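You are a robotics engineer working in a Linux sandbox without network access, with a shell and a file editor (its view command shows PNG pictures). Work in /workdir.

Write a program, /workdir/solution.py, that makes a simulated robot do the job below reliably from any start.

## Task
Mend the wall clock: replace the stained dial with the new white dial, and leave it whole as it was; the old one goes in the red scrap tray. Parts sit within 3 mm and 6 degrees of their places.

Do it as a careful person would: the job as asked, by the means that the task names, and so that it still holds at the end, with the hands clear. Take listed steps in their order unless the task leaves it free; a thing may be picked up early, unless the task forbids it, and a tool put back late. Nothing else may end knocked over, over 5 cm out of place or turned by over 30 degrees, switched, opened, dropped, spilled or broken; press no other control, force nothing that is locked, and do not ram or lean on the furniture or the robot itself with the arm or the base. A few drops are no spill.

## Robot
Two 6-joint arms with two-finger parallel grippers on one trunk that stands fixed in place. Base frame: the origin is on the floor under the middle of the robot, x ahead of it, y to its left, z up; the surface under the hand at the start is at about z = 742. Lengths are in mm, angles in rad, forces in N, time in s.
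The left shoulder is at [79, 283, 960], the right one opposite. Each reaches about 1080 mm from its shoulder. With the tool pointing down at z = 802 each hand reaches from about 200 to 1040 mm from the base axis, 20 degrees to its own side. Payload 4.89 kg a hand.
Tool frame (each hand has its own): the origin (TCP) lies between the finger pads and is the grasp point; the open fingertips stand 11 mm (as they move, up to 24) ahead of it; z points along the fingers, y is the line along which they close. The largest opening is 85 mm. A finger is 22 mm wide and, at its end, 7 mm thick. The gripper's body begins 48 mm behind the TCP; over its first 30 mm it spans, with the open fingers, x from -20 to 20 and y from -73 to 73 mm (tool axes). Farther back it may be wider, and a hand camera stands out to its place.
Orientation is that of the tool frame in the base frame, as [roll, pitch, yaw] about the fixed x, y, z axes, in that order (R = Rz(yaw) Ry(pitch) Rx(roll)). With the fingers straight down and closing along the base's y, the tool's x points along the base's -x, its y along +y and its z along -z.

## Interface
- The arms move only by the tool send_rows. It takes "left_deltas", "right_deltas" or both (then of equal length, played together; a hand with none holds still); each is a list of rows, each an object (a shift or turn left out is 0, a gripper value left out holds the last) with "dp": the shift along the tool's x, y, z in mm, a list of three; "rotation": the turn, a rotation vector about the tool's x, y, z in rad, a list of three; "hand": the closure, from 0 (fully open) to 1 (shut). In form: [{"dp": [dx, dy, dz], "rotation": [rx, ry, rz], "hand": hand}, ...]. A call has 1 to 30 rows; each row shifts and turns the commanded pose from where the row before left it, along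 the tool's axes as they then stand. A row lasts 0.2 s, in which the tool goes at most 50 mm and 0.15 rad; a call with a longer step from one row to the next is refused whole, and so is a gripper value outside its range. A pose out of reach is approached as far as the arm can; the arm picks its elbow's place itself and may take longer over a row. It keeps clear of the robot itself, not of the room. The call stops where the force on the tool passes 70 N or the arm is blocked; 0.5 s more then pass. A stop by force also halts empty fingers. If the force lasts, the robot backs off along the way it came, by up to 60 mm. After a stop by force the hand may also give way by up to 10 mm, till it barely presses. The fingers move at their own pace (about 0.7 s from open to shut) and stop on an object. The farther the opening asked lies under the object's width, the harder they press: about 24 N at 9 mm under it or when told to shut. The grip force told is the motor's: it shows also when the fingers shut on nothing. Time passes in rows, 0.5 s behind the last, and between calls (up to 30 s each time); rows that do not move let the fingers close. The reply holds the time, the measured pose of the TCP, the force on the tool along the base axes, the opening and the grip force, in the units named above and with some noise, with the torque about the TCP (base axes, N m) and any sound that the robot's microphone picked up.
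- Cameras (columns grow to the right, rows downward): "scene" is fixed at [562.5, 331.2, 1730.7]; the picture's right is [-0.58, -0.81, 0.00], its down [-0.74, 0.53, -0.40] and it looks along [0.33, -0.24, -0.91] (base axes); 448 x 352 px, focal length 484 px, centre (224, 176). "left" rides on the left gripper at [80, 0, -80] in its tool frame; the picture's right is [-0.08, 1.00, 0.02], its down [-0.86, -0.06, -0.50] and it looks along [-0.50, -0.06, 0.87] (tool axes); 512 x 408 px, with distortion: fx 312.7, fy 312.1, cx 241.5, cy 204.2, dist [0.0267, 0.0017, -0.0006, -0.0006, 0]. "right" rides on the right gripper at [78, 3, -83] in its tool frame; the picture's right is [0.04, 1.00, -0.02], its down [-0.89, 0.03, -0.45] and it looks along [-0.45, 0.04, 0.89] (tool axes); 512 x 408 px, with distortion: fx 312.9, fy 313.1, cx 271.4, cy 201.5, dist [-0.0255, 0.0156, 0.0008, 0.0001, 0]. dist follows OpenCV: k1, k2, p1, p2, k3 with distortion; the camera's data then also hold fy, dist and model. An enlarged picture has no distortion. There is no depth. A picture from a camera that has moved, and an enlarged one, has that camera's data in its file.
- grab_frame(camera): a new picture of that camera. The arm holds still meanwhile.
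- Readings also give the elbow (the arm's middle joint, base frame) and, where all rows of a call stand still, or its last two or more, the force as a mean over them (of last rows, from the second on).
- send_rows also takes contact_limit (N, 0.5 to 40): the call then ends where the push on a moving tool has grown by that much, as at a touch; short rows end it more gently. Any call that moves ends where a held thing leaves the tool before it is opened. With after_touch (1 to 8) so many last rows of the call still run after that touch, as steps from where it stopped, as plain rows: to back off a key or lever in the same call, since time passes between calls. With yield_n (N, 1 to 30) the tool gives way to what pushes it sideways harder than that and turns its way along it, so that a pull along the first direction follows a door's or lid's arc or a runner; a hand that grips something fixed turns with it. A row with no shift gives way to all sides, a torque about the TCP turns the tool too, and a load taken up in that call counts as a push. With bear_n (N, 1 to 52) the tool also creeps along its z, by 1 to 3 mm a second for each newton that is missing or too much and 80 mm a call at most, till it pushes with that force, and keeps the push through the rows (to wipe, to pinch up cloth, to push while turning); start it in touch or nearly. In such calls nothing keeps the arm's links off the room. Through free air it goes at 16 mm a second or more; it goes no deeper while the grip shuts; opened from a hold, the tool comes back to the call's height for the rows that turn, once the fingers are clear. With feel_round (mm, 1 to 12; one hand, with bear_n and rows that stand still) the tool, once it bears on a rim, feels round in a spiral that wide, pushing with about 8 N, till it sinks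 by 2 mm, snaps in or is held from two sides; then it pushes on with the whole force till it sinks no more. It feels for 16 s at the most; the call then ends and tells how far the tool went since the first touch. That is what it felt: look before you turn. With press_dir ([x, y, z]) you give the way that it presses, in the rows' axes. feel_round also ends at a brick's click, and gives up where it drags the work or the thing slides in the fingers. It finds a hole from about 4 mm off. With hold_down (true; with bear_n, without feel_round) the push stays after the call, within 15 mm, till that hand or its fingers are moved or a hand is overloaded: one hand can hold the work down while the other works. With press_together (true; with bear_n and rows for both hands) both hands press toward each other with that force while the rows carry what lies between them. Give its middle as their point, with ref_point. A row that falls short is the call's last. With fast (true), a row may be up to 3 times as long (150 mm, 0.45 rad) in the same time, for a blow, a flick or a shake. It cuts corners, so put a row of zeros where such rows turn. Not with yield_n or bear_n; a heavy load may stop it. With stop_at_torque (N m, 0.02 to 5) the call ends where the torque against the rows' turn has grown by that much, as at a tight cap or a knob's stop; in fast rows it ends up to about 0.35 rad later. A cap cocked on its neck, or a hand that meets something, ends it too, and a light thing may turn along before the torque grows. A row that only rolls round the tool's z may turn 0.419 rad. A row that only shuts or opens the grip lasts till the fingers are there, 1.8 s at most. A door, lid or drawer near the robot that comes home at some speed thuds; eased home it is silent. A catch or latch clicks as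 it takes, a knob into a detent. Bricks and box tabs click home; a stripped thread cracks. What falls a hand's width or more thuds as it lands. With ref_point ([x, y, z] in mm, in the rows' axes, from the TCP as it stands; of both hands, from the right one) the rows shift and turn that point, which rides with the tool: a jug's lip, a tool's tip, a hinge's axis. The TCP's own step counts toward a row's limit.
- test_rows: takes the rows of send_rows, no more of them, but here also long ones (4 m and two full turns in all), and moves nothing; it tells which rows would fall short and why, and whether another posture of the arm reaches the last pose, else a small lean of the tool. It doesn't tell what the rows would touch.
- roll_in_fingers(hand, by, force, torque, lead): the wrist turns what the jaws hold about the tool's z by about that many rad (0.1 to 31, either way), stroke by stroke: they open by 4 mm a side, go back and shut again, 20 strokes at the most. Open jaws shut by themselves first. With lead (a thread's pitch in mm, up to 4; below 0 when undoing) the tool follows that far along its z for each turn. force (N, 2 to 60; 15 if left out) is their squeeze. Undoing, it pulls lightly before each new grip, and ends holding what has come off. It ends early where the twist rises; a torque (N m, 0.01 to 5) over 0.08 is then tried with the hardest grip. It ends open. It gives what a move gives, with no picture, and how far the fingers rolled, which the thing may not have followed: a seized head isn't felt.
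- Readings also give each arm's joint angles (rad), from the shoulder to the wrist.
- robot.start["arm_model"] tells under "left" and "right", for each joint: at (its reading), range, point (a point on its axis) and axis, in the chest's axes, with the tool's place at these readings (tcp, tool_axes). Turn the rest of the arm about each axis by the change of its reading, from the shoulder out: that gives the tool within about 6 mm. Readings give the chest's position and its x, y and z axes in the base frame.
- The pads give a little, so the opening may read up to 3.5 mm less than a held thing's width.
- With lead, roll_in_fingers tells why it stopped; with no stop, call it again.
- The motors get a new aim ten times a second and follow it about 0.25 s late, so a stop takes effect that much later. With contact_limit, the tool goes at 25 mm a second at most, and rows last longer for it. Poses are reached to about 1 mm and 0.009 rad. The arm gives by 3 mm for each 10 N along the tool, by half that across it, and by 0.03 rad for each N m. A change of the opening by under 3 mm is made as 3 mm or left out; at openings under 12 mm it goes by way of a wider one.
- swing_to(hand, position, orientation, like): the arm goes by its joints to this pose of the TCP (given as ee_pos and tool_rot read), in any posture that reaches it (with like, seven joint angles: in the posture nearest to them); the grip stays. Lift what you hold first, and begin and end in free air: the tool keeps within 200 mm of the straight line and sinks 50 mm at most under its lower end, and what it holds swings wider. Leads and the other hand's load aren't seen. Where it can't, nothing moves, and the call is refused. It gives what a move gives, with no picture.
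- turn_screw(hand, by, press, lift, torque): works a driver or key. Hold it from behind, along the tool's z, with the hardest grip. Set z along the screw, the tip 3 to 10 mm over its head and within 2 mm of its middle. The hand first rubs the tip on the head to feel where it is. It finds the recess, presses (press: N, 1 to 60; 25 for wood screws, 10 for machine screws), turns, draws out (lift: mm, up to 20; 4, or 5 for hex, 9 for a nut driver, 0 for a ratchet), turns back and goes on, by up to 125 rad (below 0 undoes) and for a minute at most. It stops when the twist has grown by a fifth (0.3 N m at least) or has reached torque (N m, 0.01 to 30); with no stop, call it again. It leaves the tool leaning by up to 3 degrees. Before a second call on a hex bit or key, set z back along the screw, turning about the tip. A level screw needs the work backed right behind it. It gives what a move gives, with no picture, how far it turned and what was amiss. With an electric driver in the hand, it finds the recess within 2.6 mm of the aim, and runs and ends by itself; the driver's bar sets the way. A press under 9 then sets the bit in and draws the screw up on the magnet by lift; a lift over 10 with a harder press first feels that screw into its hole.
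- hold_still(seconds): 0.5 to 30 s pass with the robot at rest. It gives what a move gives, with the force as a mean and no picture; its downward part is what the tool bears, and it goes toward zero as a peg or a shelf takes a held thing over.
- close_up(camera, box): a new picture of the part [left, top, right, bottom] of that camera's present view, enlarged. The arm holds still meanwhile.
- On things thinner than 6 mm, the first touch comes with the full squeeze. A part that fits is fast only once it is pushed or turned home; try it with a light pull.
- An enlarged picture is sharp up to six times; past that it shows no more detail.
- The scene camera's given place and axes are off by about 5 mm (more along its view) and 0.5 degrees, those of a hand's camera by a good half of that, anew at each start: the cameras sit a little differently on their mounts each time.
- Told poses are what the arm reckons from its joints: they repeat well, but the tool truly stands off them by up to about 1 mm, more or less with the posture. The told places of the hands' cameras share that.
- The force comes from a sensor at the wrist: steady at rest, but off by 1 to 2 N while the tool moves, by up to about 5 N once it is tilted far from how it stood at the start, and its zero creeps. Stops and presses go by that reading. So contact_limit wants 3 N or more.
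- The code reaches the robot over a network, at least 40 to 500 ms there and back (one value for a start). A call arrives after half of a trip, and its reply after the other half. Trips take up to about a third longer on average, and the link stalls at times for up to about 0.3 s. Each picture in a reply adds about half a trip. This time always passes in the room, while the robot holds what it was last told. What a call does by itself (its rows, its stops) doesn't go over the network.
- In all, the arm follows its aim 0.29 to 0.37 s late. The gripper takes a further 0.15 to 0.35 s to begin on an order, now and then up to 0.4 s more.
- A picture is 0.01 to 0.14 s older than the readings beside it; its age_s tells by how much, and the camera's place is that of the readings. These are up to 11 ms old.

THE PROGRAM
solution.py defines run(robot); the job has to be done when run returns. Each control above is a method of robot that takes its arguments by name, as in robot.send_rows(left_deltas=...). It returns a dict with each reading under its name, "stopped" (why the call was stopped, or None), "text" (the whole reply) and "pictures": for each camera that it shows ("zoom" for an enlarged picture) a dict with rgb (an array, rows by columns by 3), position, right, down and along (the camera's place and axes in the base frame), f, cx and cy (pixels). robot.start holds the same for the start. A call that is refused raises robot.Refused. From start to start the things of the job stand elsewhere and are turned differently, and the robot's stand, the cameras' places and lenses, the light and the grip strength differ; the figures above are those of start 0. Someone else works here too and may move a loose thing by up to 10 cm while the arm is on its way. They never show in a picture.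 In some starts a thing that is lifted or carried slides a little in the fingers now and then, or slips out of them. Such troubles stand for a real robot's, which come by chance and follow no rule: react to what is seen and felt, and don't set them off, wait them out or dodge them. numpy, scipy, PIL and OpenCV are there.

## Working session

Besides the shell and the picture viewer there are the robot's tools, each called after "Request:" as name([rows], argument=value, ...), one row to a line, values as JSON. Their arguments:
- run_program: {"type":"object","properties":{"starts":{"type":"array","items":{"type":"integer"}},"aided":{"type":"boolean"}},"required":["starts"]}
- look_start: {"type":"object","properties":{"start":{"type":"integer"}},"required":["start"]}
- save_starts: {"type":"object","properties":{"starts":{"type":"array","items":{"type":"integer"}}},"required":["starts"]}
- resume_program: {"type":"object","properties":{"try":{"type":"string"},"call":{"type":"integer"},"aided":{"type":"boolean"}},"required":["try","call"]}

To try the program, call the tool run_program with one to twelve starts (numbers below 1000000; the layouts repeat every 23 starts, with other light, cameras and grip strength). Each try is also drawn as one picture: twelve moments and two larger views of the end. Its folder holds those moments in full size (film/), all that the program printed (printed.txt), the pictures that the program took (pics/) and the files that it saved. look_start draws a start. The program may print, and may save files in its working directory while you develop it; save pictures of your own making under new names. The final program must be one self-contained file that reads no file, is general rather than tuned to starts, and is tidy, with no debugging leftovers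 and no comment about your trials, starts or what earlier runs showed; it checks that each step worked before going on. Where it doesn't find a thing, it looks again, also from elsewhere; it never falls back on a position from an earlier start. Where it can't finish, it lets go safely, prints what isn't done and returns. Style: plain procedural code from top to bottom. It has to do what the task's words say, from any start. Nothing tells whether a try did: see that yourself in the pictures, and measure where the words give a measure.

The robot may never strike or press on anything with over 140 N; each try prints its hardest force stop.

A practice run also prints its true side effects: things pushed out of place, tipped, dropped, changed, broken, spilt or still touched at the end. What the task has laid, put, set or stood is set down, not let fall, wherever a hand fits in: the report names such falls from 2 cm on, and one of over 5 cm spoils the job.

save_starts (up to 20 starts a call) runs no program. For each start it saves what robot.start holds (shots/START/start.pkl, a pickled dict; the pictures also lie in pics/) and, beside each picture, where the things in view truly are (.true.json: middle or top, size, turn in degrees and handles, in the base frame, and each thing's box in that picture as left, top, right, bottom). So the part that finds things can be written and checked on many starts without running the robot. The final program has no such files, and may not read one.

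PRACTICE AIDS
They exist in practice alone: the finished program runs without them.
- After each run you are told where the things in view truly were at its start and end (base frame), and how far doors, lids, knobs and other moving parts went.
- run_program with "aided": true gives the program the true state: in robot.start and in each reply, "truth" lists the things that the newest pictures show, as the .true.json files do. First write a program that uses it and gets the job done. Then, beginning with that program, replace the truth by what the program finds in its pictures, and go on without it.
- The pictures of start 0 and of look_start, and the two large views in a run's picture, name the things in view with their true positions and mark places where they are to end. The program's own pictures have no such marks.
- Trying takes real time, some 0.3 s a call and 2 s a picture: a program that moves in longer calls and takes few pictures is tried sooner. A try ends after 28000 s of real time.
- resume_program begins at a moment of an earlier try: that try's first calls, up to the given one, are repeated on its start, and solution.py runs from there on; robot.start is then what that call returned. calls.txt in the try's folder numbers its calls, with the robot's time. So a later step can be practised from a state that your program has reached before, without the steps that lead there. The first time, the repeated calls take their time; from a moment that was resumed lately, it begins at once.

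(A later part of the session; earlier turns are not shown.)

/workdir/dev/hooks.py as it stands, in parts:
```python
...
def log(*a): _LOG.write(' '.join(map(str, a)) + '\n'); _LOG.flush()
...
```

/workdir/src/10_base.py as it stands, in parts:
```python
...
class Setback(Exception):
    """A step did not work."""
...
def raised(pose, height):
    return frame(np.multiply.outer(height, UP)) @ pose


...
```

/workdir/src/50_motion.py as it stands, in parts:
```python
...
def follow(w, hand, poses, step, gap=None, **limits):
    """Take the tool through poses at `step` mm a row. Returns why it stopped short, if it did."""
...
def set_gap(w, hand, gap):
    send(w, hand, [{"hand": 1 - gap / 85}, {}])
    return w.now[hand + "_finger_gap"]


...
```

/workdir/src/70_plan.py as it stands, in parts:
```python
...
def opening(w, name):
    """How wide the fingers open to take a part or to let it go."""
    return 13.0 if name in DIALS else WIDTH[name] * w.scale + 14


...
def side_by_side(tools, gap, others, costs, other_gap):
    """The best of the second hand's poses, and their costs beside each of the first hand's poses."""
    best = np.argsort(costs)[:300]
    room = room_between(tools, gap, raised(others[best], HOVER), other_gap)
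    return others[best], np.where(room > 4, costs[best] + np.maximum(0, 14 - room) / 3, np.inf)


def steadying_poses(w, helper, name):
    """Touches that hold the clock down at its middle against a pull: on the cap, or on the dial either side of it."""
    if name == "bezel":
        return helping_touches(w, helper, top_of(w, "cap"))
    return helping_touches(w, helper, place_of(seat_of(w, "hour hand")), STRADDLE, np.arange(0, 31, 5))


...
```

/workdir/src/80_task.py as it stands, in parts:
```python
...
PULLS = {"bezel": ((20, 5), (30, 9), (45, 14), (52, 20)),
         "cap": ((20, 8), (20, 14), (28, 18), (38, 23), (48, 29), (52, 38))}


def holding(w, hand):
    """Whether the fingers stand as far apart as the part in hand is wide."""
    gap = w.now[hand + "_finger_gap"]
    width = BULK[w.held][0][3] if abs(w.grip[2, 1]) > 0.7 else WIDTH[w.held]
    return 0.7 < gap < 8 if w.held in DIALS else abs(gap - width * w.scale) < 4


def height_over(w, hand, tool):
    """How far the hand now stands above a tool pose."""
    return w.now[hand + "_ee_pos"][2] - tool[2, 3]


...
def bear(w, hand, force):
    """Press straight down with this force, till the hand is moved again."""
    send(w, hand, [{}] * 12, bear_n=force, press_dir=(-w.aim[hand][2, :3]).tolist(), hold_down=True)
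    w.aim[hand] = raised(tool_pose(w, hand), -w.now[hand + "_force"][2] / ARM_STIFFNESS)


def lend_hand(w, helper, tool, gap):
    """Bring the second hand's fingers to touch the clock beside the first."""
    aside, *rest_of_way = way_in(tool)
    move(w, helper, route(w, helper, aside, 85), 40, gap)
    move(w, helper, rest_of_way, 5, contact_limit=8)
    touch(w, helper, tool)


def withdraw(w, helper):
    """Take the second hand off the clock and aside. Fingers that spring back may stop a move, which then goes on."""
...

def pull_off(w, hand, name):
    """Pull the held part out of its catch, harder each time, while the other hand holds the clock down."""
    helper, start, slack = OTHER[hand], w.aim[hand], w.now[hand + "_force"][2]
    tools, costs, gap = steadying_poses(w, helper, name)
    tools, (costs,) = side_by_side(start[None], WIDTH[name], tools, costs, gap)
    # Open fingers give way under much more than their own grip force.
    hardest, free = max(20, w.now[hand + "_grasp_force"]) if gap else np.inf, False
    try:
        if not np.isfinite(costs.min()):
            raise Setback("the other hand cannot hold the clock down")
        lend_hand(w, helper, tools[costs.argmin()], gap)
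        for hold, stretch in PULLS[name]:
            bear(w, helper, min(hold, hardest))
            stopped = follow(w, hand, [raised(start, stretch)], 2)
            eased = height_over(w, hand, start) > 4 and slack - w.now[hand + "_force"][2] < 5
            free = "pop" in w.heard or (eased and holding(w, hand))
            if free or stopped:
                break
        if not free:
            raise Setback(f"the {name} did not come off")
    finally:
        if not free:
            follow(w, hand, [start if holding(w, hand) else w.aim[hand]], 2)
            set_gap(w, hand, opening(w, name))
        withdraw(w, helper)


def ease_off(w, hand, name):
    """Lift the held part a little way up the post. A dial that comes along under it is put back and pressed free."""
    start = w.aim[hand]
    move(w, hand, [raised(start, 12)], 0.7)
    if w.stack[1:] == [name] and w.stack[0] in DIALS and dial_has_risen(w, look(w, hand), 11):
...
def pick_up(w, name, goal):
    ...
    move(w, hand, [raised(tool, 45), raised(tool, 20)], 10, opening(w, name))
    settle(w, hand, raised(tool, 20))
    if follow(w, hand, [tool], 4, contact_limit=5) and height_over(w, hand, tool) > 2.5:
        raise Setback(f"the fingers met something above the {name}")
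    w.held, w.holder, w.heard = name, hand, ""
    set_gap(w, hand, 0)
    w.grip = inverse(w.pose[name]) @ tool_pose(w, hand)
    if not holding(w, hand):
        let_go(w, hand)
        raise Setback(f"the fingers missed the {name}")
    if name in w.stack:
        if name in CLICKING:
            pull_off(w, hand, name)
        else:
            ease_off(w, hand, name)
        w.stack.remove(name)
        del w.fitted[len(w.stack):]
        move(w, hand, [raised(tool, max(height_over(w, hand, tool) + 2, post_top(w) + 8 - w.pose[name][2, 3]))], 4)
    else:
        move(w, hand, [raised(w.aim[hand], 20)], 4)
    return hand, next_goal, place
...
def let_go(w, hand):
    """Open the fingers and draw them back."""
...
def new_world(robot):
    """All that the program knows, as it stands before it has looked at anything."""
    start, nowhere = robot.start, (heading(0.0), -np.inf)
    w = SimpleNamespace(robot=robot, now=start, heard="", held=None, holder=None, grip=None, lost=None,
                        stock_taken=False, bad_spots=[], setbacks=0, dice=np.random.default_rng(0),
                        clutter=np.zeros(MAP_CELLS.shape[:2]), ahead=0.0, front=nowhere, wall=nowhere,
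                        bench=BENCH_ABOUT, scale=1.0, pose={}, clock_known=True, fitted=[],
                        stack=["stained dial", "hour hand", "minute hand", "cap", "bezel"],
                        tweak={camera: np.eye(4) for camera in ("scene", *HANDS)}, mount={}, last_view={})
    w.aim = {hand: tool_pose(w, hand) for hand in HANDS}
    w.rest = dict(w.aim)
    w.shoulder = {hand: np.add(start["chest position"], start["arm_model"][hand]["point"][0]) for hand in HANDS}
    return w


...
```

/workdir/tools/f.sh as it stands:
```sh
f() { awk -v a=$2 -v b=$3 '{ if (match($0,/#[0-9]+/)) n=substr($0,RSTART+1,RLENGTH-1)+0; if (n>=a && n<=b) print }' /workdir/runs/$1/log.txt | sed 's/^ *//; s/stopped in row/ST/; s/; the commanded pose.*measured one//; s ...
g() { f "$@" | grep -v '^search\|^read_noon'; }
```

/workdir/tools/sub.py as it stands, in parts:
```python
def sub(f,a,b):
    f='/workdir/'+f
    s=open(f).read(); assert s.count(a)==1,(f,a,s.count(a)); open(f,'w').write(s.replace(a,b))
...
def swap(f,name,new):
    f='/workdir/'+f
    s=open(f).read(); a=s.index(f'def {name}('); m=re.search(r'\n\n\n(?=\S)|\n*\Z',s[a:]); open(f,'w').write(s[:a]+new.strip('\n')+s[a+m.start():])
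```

```bash
cd /workdir; python3 - <<'E'
import sys; sys.path.insert(0,'tools')
from sub import *
f='src/80_task.py'
sub(f,'''(48, 29), (52, 38))}
''','''(48, 29), (52, 38))}
# Sliding pads hold better at speed: ever brisker tugs (how far, mm a row) for a cap that the fingers slid off.
TUGS = ((25, 3), (60, 150), (100, 150))
''')
swap(f,'pull_off','''
def pull_off(w, hand, name):
    """Pull the held part out of its catch, harder each time, while the other hand holds the clock down."""
    helper, start, slack = OTHER[hand], w.aim[hand], w.now[hand + "_force"][2]
    tools, costs, gap = steadying_poses(w, helper, name)
    tools, (costs,) = side_by_side(start[None], WIDTH[name], tools, costs, gap)
    pulls = [(hold, stretch, 2) for hold, stretch in PULLS[name]]
    if name == "cap" and name in w.stuck:
        pulls = [(52, *TUGS[:w.stuck.count(name)][-1])]
    # Open fingers give way under much more than their own grip force.
    hardest, free = max(20, w.now[hand + "_grasp_force"]) if gap else np.inf, False
    try:
        if not np.isfinite(costs.min()):
            raise Setback("the other hand cannot hold the clock down")
        lend_hand(w, helper, tools[costs.argmin()], gap)
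        for hold, stretch, step in pulls:
            bear(w, helper, min(hold, hardest))
            stopped = follow(w, hand, [raised(start, stretch)], step, fast=step > 50)
            eased = height_over(w, hand, start) > 4 and slack - w.now[hand + "_force"][2] < 5
            free = "pop" in w.heard or (eased and holding(w, hand))
            if free or stopped:
                break
        if not free:
            w.stuck.append(name)
            raise Setback(f"the {name} did not come off")
    finally:
        if not free:
            follow(w, hand, [start if holding(w, hand) else w.aim[hand]], 2)
            set_gap(w, hand, opening(w, name))
        withdraw(w, helper)
''')
sub(f,'bad_spots=[], setbacks=0,','bad_spots=[], stuck=[], setbacks=0,')
E
cat dev/mkresume.py; cat dev/drop.py; cat > dev/tug.py <<'E'

_nw = new_world
def new_world(robot):
    w = _nw(robot); w.stuck = ['cap'] * int(abs(w.now['left_ee_pos'][0]) * 10 % 3 + 1); log('STUCK', w.stuck); return w
E
./build.sh dev/tug.py; sed -n 5,42p runs/033_start19/log.txt | grep -v "search \[\|^ *#" | cut -c1-150
```

```text
import sys,os,base64,zlib; sys.path.insert(0,'/workdir/dev')
from off import *
run_,fn,n,body=sys.argv[1:5]
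T=Trace(run_); w,*args=T.at(fn,int(n)); d=vars(w); d.pop('trace'); d['last_view']={}
args=[a for a in args if not hasattr(a,'rgb')]
blob=base64.b64encode(zlib.compress(pickle.dumps((d,args))))
open('/workdir/tmp/res.py','w').write(open(body).read()+f'''
import base64, zlib
def _run(robot):
    d, args = pickle.loads(zlib.decompress(base64.b64decode({blob!r})))
    w = SimpleNamespace(**d); w.robot = robot; _S.n = {n}
    if "left_ee_pos" in robot.start: w.now = robot.start
    body(w, *args)
''')
os.system('/workdir/build.sh tmp/res.py')
# ---- forced drops
_D = SimpleNamespace(rng=None, left=None, done=set(), parts=SMALL, p=0.6)
_send, _pick = send, pick_up
def pick_up(w, name, goal):
    if _D.rng is None: _D.rng = np.random.default_rng(int(abs(w.robot.start['left_ee_pos'][0]) * 10) + 1)
    _D.left = None
    if name in _D.parts and (name, goal) not in _D.done and _D.rng.random() < _D.p and whereabouts(w, name) != 'astray':
        _D.left = _D.rng.uniform(0, 1); _D.gone = 0; _D.z0 = None
    _D.done.add((name, goal))
    return _pick(w, name, goal)
def send(w, hand, rows, **limits):
    if _D.left is not None and w.held and hand == w.holder:
        if _D.z0 is None: _D.z0 = 1; _D.at = 15 + 300 * _D.left ** 1.5
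        for k, row in enumerate(rows):
            _D.gone += np.linalg.norm(row.get('dp', 0))
            if _D.gone > _D.at:
                _D.left = None
                r = _send(w, hand, rows[:k + 1], **limits)
                if r: return r
                print(f'DROP {w.held} after {_D.gone:.0f}')
                _send(w, hand, [{'hand': 1 - (w.now[hand + '_finger_gap'] + 14) / 85}]); _send(w, hand, [{'hand': 1}])
                w.aim[hand] = tool_pose(w, hand); w.now['stopped'] = 'the held thing left the tool'
                return w.now['stopped']
    return _send(w, hand, rows, **limits)
  map_bench [1.7s] front (array([ 0.85, -0.53,  0.  ]), np.float64(573.4157587309819)) wall (array([-0.53, -0.85,  0.  ]), np.float64(-528.07540069184
  read_noon [0.0s]   v6 match 0.57
  read_noon [0.0s]   v7 match 0.47
  read_noon [0.0s]   v8 match 0.60
  read_noon [0.0s]   v9 match 0.59
  survey_clock [1.6s] scale 1.0761 true 1.0728 tweak [2.63 1.92 4.15] case at [ 763.49 -405.29  738.39] yaw -36.7 tilt 0.0  ERR [0.87 0.38 0.39] yaw 0
  spot_tray [0.0s] True tray at [ 895.62 -210.21  738.39] yaw 74.4 tilt 0.0 size [192.75 158.23]
  read_noon [0.0s]   v13 match 0.06
  read_noon [0.0s]   v14 match 0.11
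  read_noon [0.0s]   v15 match 0.11
  spot_white_dial [0.4s] False white dial: unknown
  read_noon [0.0s]   v17 match 0.16
  read_noon [0.0s]   v18 match -0.01
  read_noon [0.0s]   v19 match 0.09
  spot_white_dial [0.5s] False white dial: unknown
  read_noon [0.0s]   v21 match 0.75
  spot_white_dial [0.2s] True white dial at [ 483.23 -581.39  738.39] yaw 59.0 tilt 0.0  ERR [0.8  0.89 0.39] yaw 0.0 truetilt 0
  map_bench [1.7s] front (array([ 0.84, -0.54,  0.  ]), np.float64(575.3740105622076)) wall (array([-0.54, -0.84,  0.  ]), np.float64(-546.79693382675
```

```bash
cd /workdir && python3 - <<'E'
import sys; sys.path.insert(0,'tools')
from sub import *
f='src/80_task.py'
sub(f,'''        let_go(w, hand)
        raise Setback(f"the fingers missed the {name}")
''','''        let_go(w, hand)
        if name in w.stack[len(w.fitted):] and w.setbacks > 1:
            w.lost = w.stack.pop()
        raise Setback(f"the fingers missed the {name}")
''')
E
./build.sh dev/tug.py
```

```text
(no output)
```

Request:
run_program(starts=[38,55,56,51,65,39], aided=true)

```text
start 38: the program ran to its end; ended at 615 s after 329 calls; force stops 0; side effects: none; picture: runs/041_start38/film.png
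truly, at the start (base frame, mm): clock case middle [642.0, 364.0, 772.0], turned -46.0 degrees; white dial middle [573.0, 659.0, 748.0], turned 99.0 degrees; hour hand middle [641.0, 344.0, 780.0], turned -136.0 degrees; minute hand middle [648.0, 369.0, 790.0], turned -46.0 degrees; brass hand cap middle [632.0, 354.0, 803.0], turned -46.0 degrees; cream bezel middle [632.0, 354.0, 782.0], turned -46.0 degrees; stained dial middle [635.0, 357.0, 780.0], turned -46.0 degrees; scrap top [789.0, 138.0, 744.0], turned -76.0 degrees
truly, at the end (base frame, mm): clock case middle [642.0, 364.0, 772.0], turned -46.0 degrees; white dial middle [635.0, 357.0, 780.0], turned -46.0 degrees; hour hand middle [641.0, 344.0, 780.0], turned -136.0 degrees; minute hand middle [648.0, 370.0, 790.0], turned -46.0 degrees; brass hand cap middle [632.0, 354.0, 803.0], turned -48.0 degrees; cream bezel middle [632.0, 354.0, 782.0], turned -46.0 degrees; stained dial middle [789.0, 147.0, 752.0], turned -57.0 degrees; scrap top [789.0, 138.0, 744.0], turned -76.0 degrees
[173] Setback: the fingers reach below the hour hand
[192] Setback: stopped in row 7 (left hand): the held thing left the tool; the commanded pose is now the measured one
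[327] The clock is mended and the stained dial lies in the tray.

start 55: the program ran to its end; ended at 648 s after 313 calls; force stops 0; side effects: none; picture: runs/041_start55/film.png
truly, at the start (base frame, mm): clock case middle [752.0, 225.0, 779.0], turned -86.0 degrees; white dial middle [862.0, 33.0, 755.0], turned -141.0 degrees; hour hand middle [738.0, 211.0, 787.0], turned -176.0 degrees; minute hand middle [760.0, 226.0, 797.0], turned -86.0 degrees; brass hand cap middle [737.0, 224.0, 810.0], turned -86.0 degrees; cream bezel middle [737.0, 224.0, 789.0], turned -86.0 degrees; stained dial middle [742.0, 224.0, 787.0], turned -86.0 degrees; scrap top [807.0, 468.0, 751.0], turned -87.0 degrees; green paint sample middle [735.0, -187.0, 766.0], turned -47.0 degrees; red scrap tray middle [807.0, 468.0, 760.0], turned -87.0 degrees
truly, at the end (base frame, mm): clock case middle [752.0, 226.0, 779.0], turned -85.0 degrees; white dial middle [742.0, 225.0, 787.0], turned -85.0 degrees; hour hand middle [739.0, 212.0, 787.0], turned -175.0 degrees; minute hand middle [760.0, 227.0, 797.0], turned -85.0 degrees; brass hand cap middle [737.0, 225.0, 810.0], turned -83.0 degrees; cream bezel middle [737.0, 225.0, 789.0], turned -85.0 degrees; stained dial middle [810.0, 480.0, 759.0], turned -47.0 degrees; scrap top [807.0, 468.0, 751.0], turned -87.0 degrees
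[228] Setback: the cap did not go down to its seat
[311] The clock is mended and the stained dial lies in the tray.

start 56: the program ran to its end; ended at 633 s after 278 calls; force stops 0; side effects: none; picture: runs/041_start56/film.png
truly, at the start (base frame, mm): clock case middle [736.0, 257.0, 768.0], turned -76.0 degrees; white dial middle [974.0, 75.0, 746.0], turned 38.0 degrees; hour hand middle [725.0, 241.0, 777.0], turned -166.0 degrees; minute hand middle [743.0, 259.0, 786.0], turned -76.0 degrees; brass hand cap middle [722.0, 254.0, 798.0], turned -76.0 degrees; cream bezel middle [722.0, 254.0, 779.0], turned -76.0 degrees; stained dial middle [726.0, 255.0, 777.0], turned -76.0 degrees; scrap top [737.0, 553.0, 743.0], turned -89.0 degrees; green paint sample middle [719.0, -209.0, 759.0], turned -127.0 degrees
truly, at the end (base frame, mm): clock case middle [735.0, 257.0, 768.0], turned -74.0 degrees; white dial middle [726.0, 254.0, 777.0], turned -74.0 degrees; hour hand middle [725.0, 240.0, 777.0], turned -164.0 degrees; minute hand middle [742.0, 259.0, 786.0], turned -74.0 degrees; brass hand cap middle [721.0, 253.0, 798.0], turned -75.0 degrees; cream bezel middle [721.0, 253.0, 779.0], turned -75.0 degrees; stained dial middle [739.0, 564.0, 750.0], turned -50.0 degrees; scrap top [737.0, 553.0, 743.0], turned -89.0 degrees
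[276] The clock is mended and the stained dial lies in the tray.

start 51: the program ran to its end; ended at 514 s after 268 calls; force stops 0; side effects: none; picture: runs/041_start51/film.png
truly, at the start (base frame, mm): clock case middle [782.0, 162.0, 766.0], turned -100.0 degrees; white dial middle [986.0, -15.0, 744.0], turned 113.0 degrees; hour hand middle [766.0, 152.0, 774.0], turned 170.0 degrees; minute hand middle [789.0, 161.0, 784.0], turned -100.0 degrees; brass hand cap middle [769.0, 165.0, 796.0], turned -100.0 degrees; cream bezel middle [769.0, 165.0, 776.0], turned -100.0 degrees; stained dial middle [773.0, 164.0, 774.0], turned -100.0 degrees; scrap top [787.0, 432.0, 740.0], turned -116.0 degrees; red scrap tray middle [787.0, 432.0, 748.0], turned -116.0 degrees; green paint sample middle [717.0, -319.0, 757.0], turned -76.0 degrees; blue paint sample middle [728.0, -414.0, 757.0], turned -42.0 degrees; fern stamp middle [861.0, -281.0, 749.0], turned -10.0 degrees
truly, at the end (base frame, mm): clock case middle [782.0, 162.0, 766.0], turned -99.0 degrees; white dial middle [772.0, 163.0, 774.0], turned -99.0 degrees; hour hand middle [767.0, 152.0, 774.0], turned 171.0 degrees; minute hand middle [789.0, 161.0, 784.0], turned -99.0 degrees; brass hand cap middle [768.0, 164.0, 796.0], turned -103.0 degrees; cream bezel middle [768.0, 164.0, 776.0], turned -99.0 degrees; stained dial middle [794.0, 438.0, 748.0], turned -77.0 degrees; scrap top [787.0, 432.0, 740.0], turned -116.0 degrees
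[266] The clock is mended and the stained dial lies in the tray.

start 65: the program ran to its end; ended at 517 s after 259 calls; force stops 0; side effects: none; picture: runs/041_start65/film.png
truly, at the start (base frame, mm): clock case middle [775.0, -415.0, 772.0], turned -127.0 degrees; white dial middle [485.0, -578.0, 746.0], turned -31.0 degrees; hour hand middle [754.0, -417.0, 781.0], turned 143.0 degrees; minute hand middle [782.0, -420.0, 791.0], turned -127.0 degrees; brass hand cap middle [763.0, -406.0, 805.0], turned -127.0 degrees; cream bezel middle [763.0, -406.0, 783.0], turned -127.0 degrees; stained dial middle [767.0, -408.0, 781.0], turned -127.0 degrees; scrap top [895.0, -211.0, 742.0], turned -105.0 degrees
truly, at the end (base frame, mm): clock case middle [776.0, -414.0, 772.0], turned -127.0 degrees; white dial middle [768.0, -407.0, 781.0], turned -126.0 degrees; hour hand middle [755.0, -416.0, 781.0], turned 144.0 degrees; minute hand middle [783.0, -419.0, 791.0], turned -127.0 degrees; brass hand cap middle [764.0, -405.0, 805.0], turned -126.0 degrees; cream bezel middle [764.0, -405.0, 783.0], turned -127.0 degrees; stained dial middle [900.0, -204.0, 750.0], turned -145.0 degrees; scrap top [895.0, -211.0, 742.0], turned -105.0 degrees
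[257] The clock is mended and the stained dial lies in the tray.

start 39: the program ran to its end; ended at 503 s after 262 calls; force stops 0; side effects: none; picture: runs/041_start39/film.png
truly, at the start (base frame, mm): clock case middle [783.0, -226.0, 775.0], turned -124.0 degrees; white dial middle [761.0, -489.0, 750.0], turned -82.0 degrees; hour hand middle [762.0, -230.0, 784.0], turned 146.0 degrees; minute hand middle [790.0, -231.0, 795.0], turned -124.0 degrees; brass hand cap middle [770.0, -218.0, 809.0], turned -124.0 degrees; cream bezel middle [770.0, -218.0, 786.0], turned -124.0 degrees; stained dial middle [774.0, -220.0, 784.0], turned -124.0 degrees; scrap top [985.0, -21.0, 745.0], turned -146.0 degrees; fern stamp middle [591.0, -654.0, 753.0], turned -23.0 degrees; red scrap tray middle [985.0, -21.0, 753.0], turned -146.0 degrees
truly, at the end (base frame, mm): clock case middle [783.0, -227.0, 775.0], turned -124.0 degrees; white dial middle [773.0, -221.0, 784.0], turned -124.0 degrees; hour hand middle [762.0, -230.0, 784.0], turned 146.0 degrees; minute hand middle [790.0, -232.0, 795.0], turned -124.0 degrees; brass hand cap middle [770.0, -218.0, 810.0], turned -122.0 degrees; cream bezel middle [770.0, -218.0, 786.0], turned -123.0 degrees; stained dial middle [986.0, -25.0, 753.0], turned 144.0 degrees; scrap top [985.0, -21.0, 745.0], turned -146.0 degrees; green paint sample middle [390.0, -623.0, 761.0], turned -67.0 degrees
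[260] The clock is mended and the stained dial lies in the tray.
```

```bash
cd /workdir; for s in 38 55 56 51 65 39; do grep -h "STUCK" runs/041_start$s/log.txt; awk '/===== cap -> bench/{c++} c==1' runs/041_start$s/log.txt | grep -m1 "fast" | cut -c1-220; done; grep -l "leant\|touched\|hit " runs/04[1]_start*/log.txt runs/033*/log.txt; . tools/f.sh; g 041_start55 196 229 | grep -v '^#[0-9]* t=.*[0-9] $' | grep -v "search\|read_" | cut -c1-220
```

```text
STUCK ['cap', 'cap', 'cap']
      #65 t=136 l 2r {'fast': True} p=[632.2, 353.1, 921.9] F=[0.3, -0.5, 0.1] gap=15.3/46 otherF=[-3.6, -1.1, 48.1] [638.6, 333.7, 793.1]  ['heard: pop']
STUCK ['cap', 'cap', 'cap']
      #63 t=143 l 2r {'fast': True} p=[737.3, 224.6, 928.1] F=[0.5, -1.7, 1.2] gap=16.0/45 otherF=[-6.8, -1.5, 44.6] [737.4, 201.8, 801.0]  ['heard: pop']
STUCK ['cap', 'cap', 'cap']
      #62 t=150 l 2r {'fast': True} p=[722.3, 251.7, 917.2] F=[0.1, 0.0, -0.2] gap=14.8/86 otherF=[-6.8, -2.4, 52.3] [715.9, 229.6, 791.1]  ['heard: pop']
STUCK ['cap']
      #63 t=130 l 10r {'fast': False} p=[768.1, 163.9, 839.3] F=[-0.3, 0.1, -0.9] gap=14.8/25 otherF=[-3.3, -1.3, 25.4] [752.5, 148.4, 788.3]  ['heard: pop']
STUCK ['cap', 'cap']
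      #66 t=139 r 2r {'fast': True} p=[766.6, -407.8, 884.0] F=[0.5, 0.7, 0.0] gap=17.3/24 otherF=[-2.1, 1.6, 24.0] [749.9, -381.3, 794.9]  ['heard: pop']
STUCK ['cap']
      #61 t=128 r 10r {'fast': False} p=[769.5, -216.7, 851.5] F=[-0.5, -1.0, -0.7] gap=16.8/27 otherF=[-2.3, 0.1, 28.4] [769.8, -198.6, 798.2]  ['heard: pop']
track_clock True case at [737.46 225.1 746.88] yaw 5.1 tilt 0.0 ERR [ 0.91 0.36 -0.12] yaw 0.1 truetilt 0
inspect minute hand at [737.52 224.97 791.05] yaw 5.2 tilt 0.3 ERR [ 0.94 -0.07 -0.95] yaw 0.2 truetilt 0
===== cap -> clock (call 199,t=410.3)
plan_move left -> clock [737.46 225.1 802.89] grip [-0. -0. 25.5] lean 0.00
find_lying True cap at [683.97 68.73 746.42] yaw 4.1 tilt 0.0 ERR [-0.03 -0.27 -0.58] yaw -0.9 truetilt 0
-- mount
-- line_up
measure_grip True cap at [737.75 224.92 834.81] yaw 5.1 tilt 0.0 ERR [ 0.75 -0.08 -0.19] yaw -0.9 truetilt 0 intool [ 0.86 0.15 25.9 ]
track_clock True case at [737.69 225.1 746.88] yaw 5.0 tilt 0.0 ERR [ 1.14 0.36 -0.12] yaw 0.0 truetilt 0
lower_to_seat False over 4.7
-- line_up
measure_grip True cap at [737.43 225.17 834.41] yaw 5.1 tilt 0.0 ERR [ 0.43 0.17 -0.59] yaw -0.9 truetilt 1 intool [ 0.85 0.14 25.93]
track_clock True case at [737.63 224.89 746.88] yaw 5.1 tilt 0.0 ERR [ 1.08 0.15 -0.12] yaw 0.1 truetilt 0
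lower_to_seat False over 4.4
-- line_up
measure_grip True cap at [737.4 223.94 834.25] yaw 5.2 tilt 0.4 ERR [ 0.4 -0.06 -0.75] yaw -0.8 truetilt 1 intool [ 0.84 0.03 25.96]
track_clock True case at [737.58 224.87 746.88] yaw 5.0 tilt 0.0 ERR [ 1.02 0.14 -0.12] yaw 0.0 truetilt 0
lower_to_seat False over 4.9
!!! Setback: the cap did not go down to its seat
-- set_down
-- line_up
measure_grip True cap at [888.03 306.75 791.73] yaw 5.1 tilt 0.3 ERR [ 0.03 -0.25 -0.27] yaw -0.9 truetilt 0 intool [ 0.98 -0.03 25.78]
```

```bash
cd /workdir && cat build.sh && ./build.sh final && wc -l solution.py && awk 'length>120' solution.py | wc -l && python3 -m py_compile solution.py
```

```text
#!/bin/sh
cd /workdir
if [ "$1" = final ]; then cat src/*.py > solution.py; else cat src/*.py dev/hooks.py $1 > solution.py; fi
python3 -m pyflakes solution.py 2>/dev/null | head; python3 -c "compile(open('/workdir/solution.py').read(),'s','exec')"
1973 solution.py
0
```

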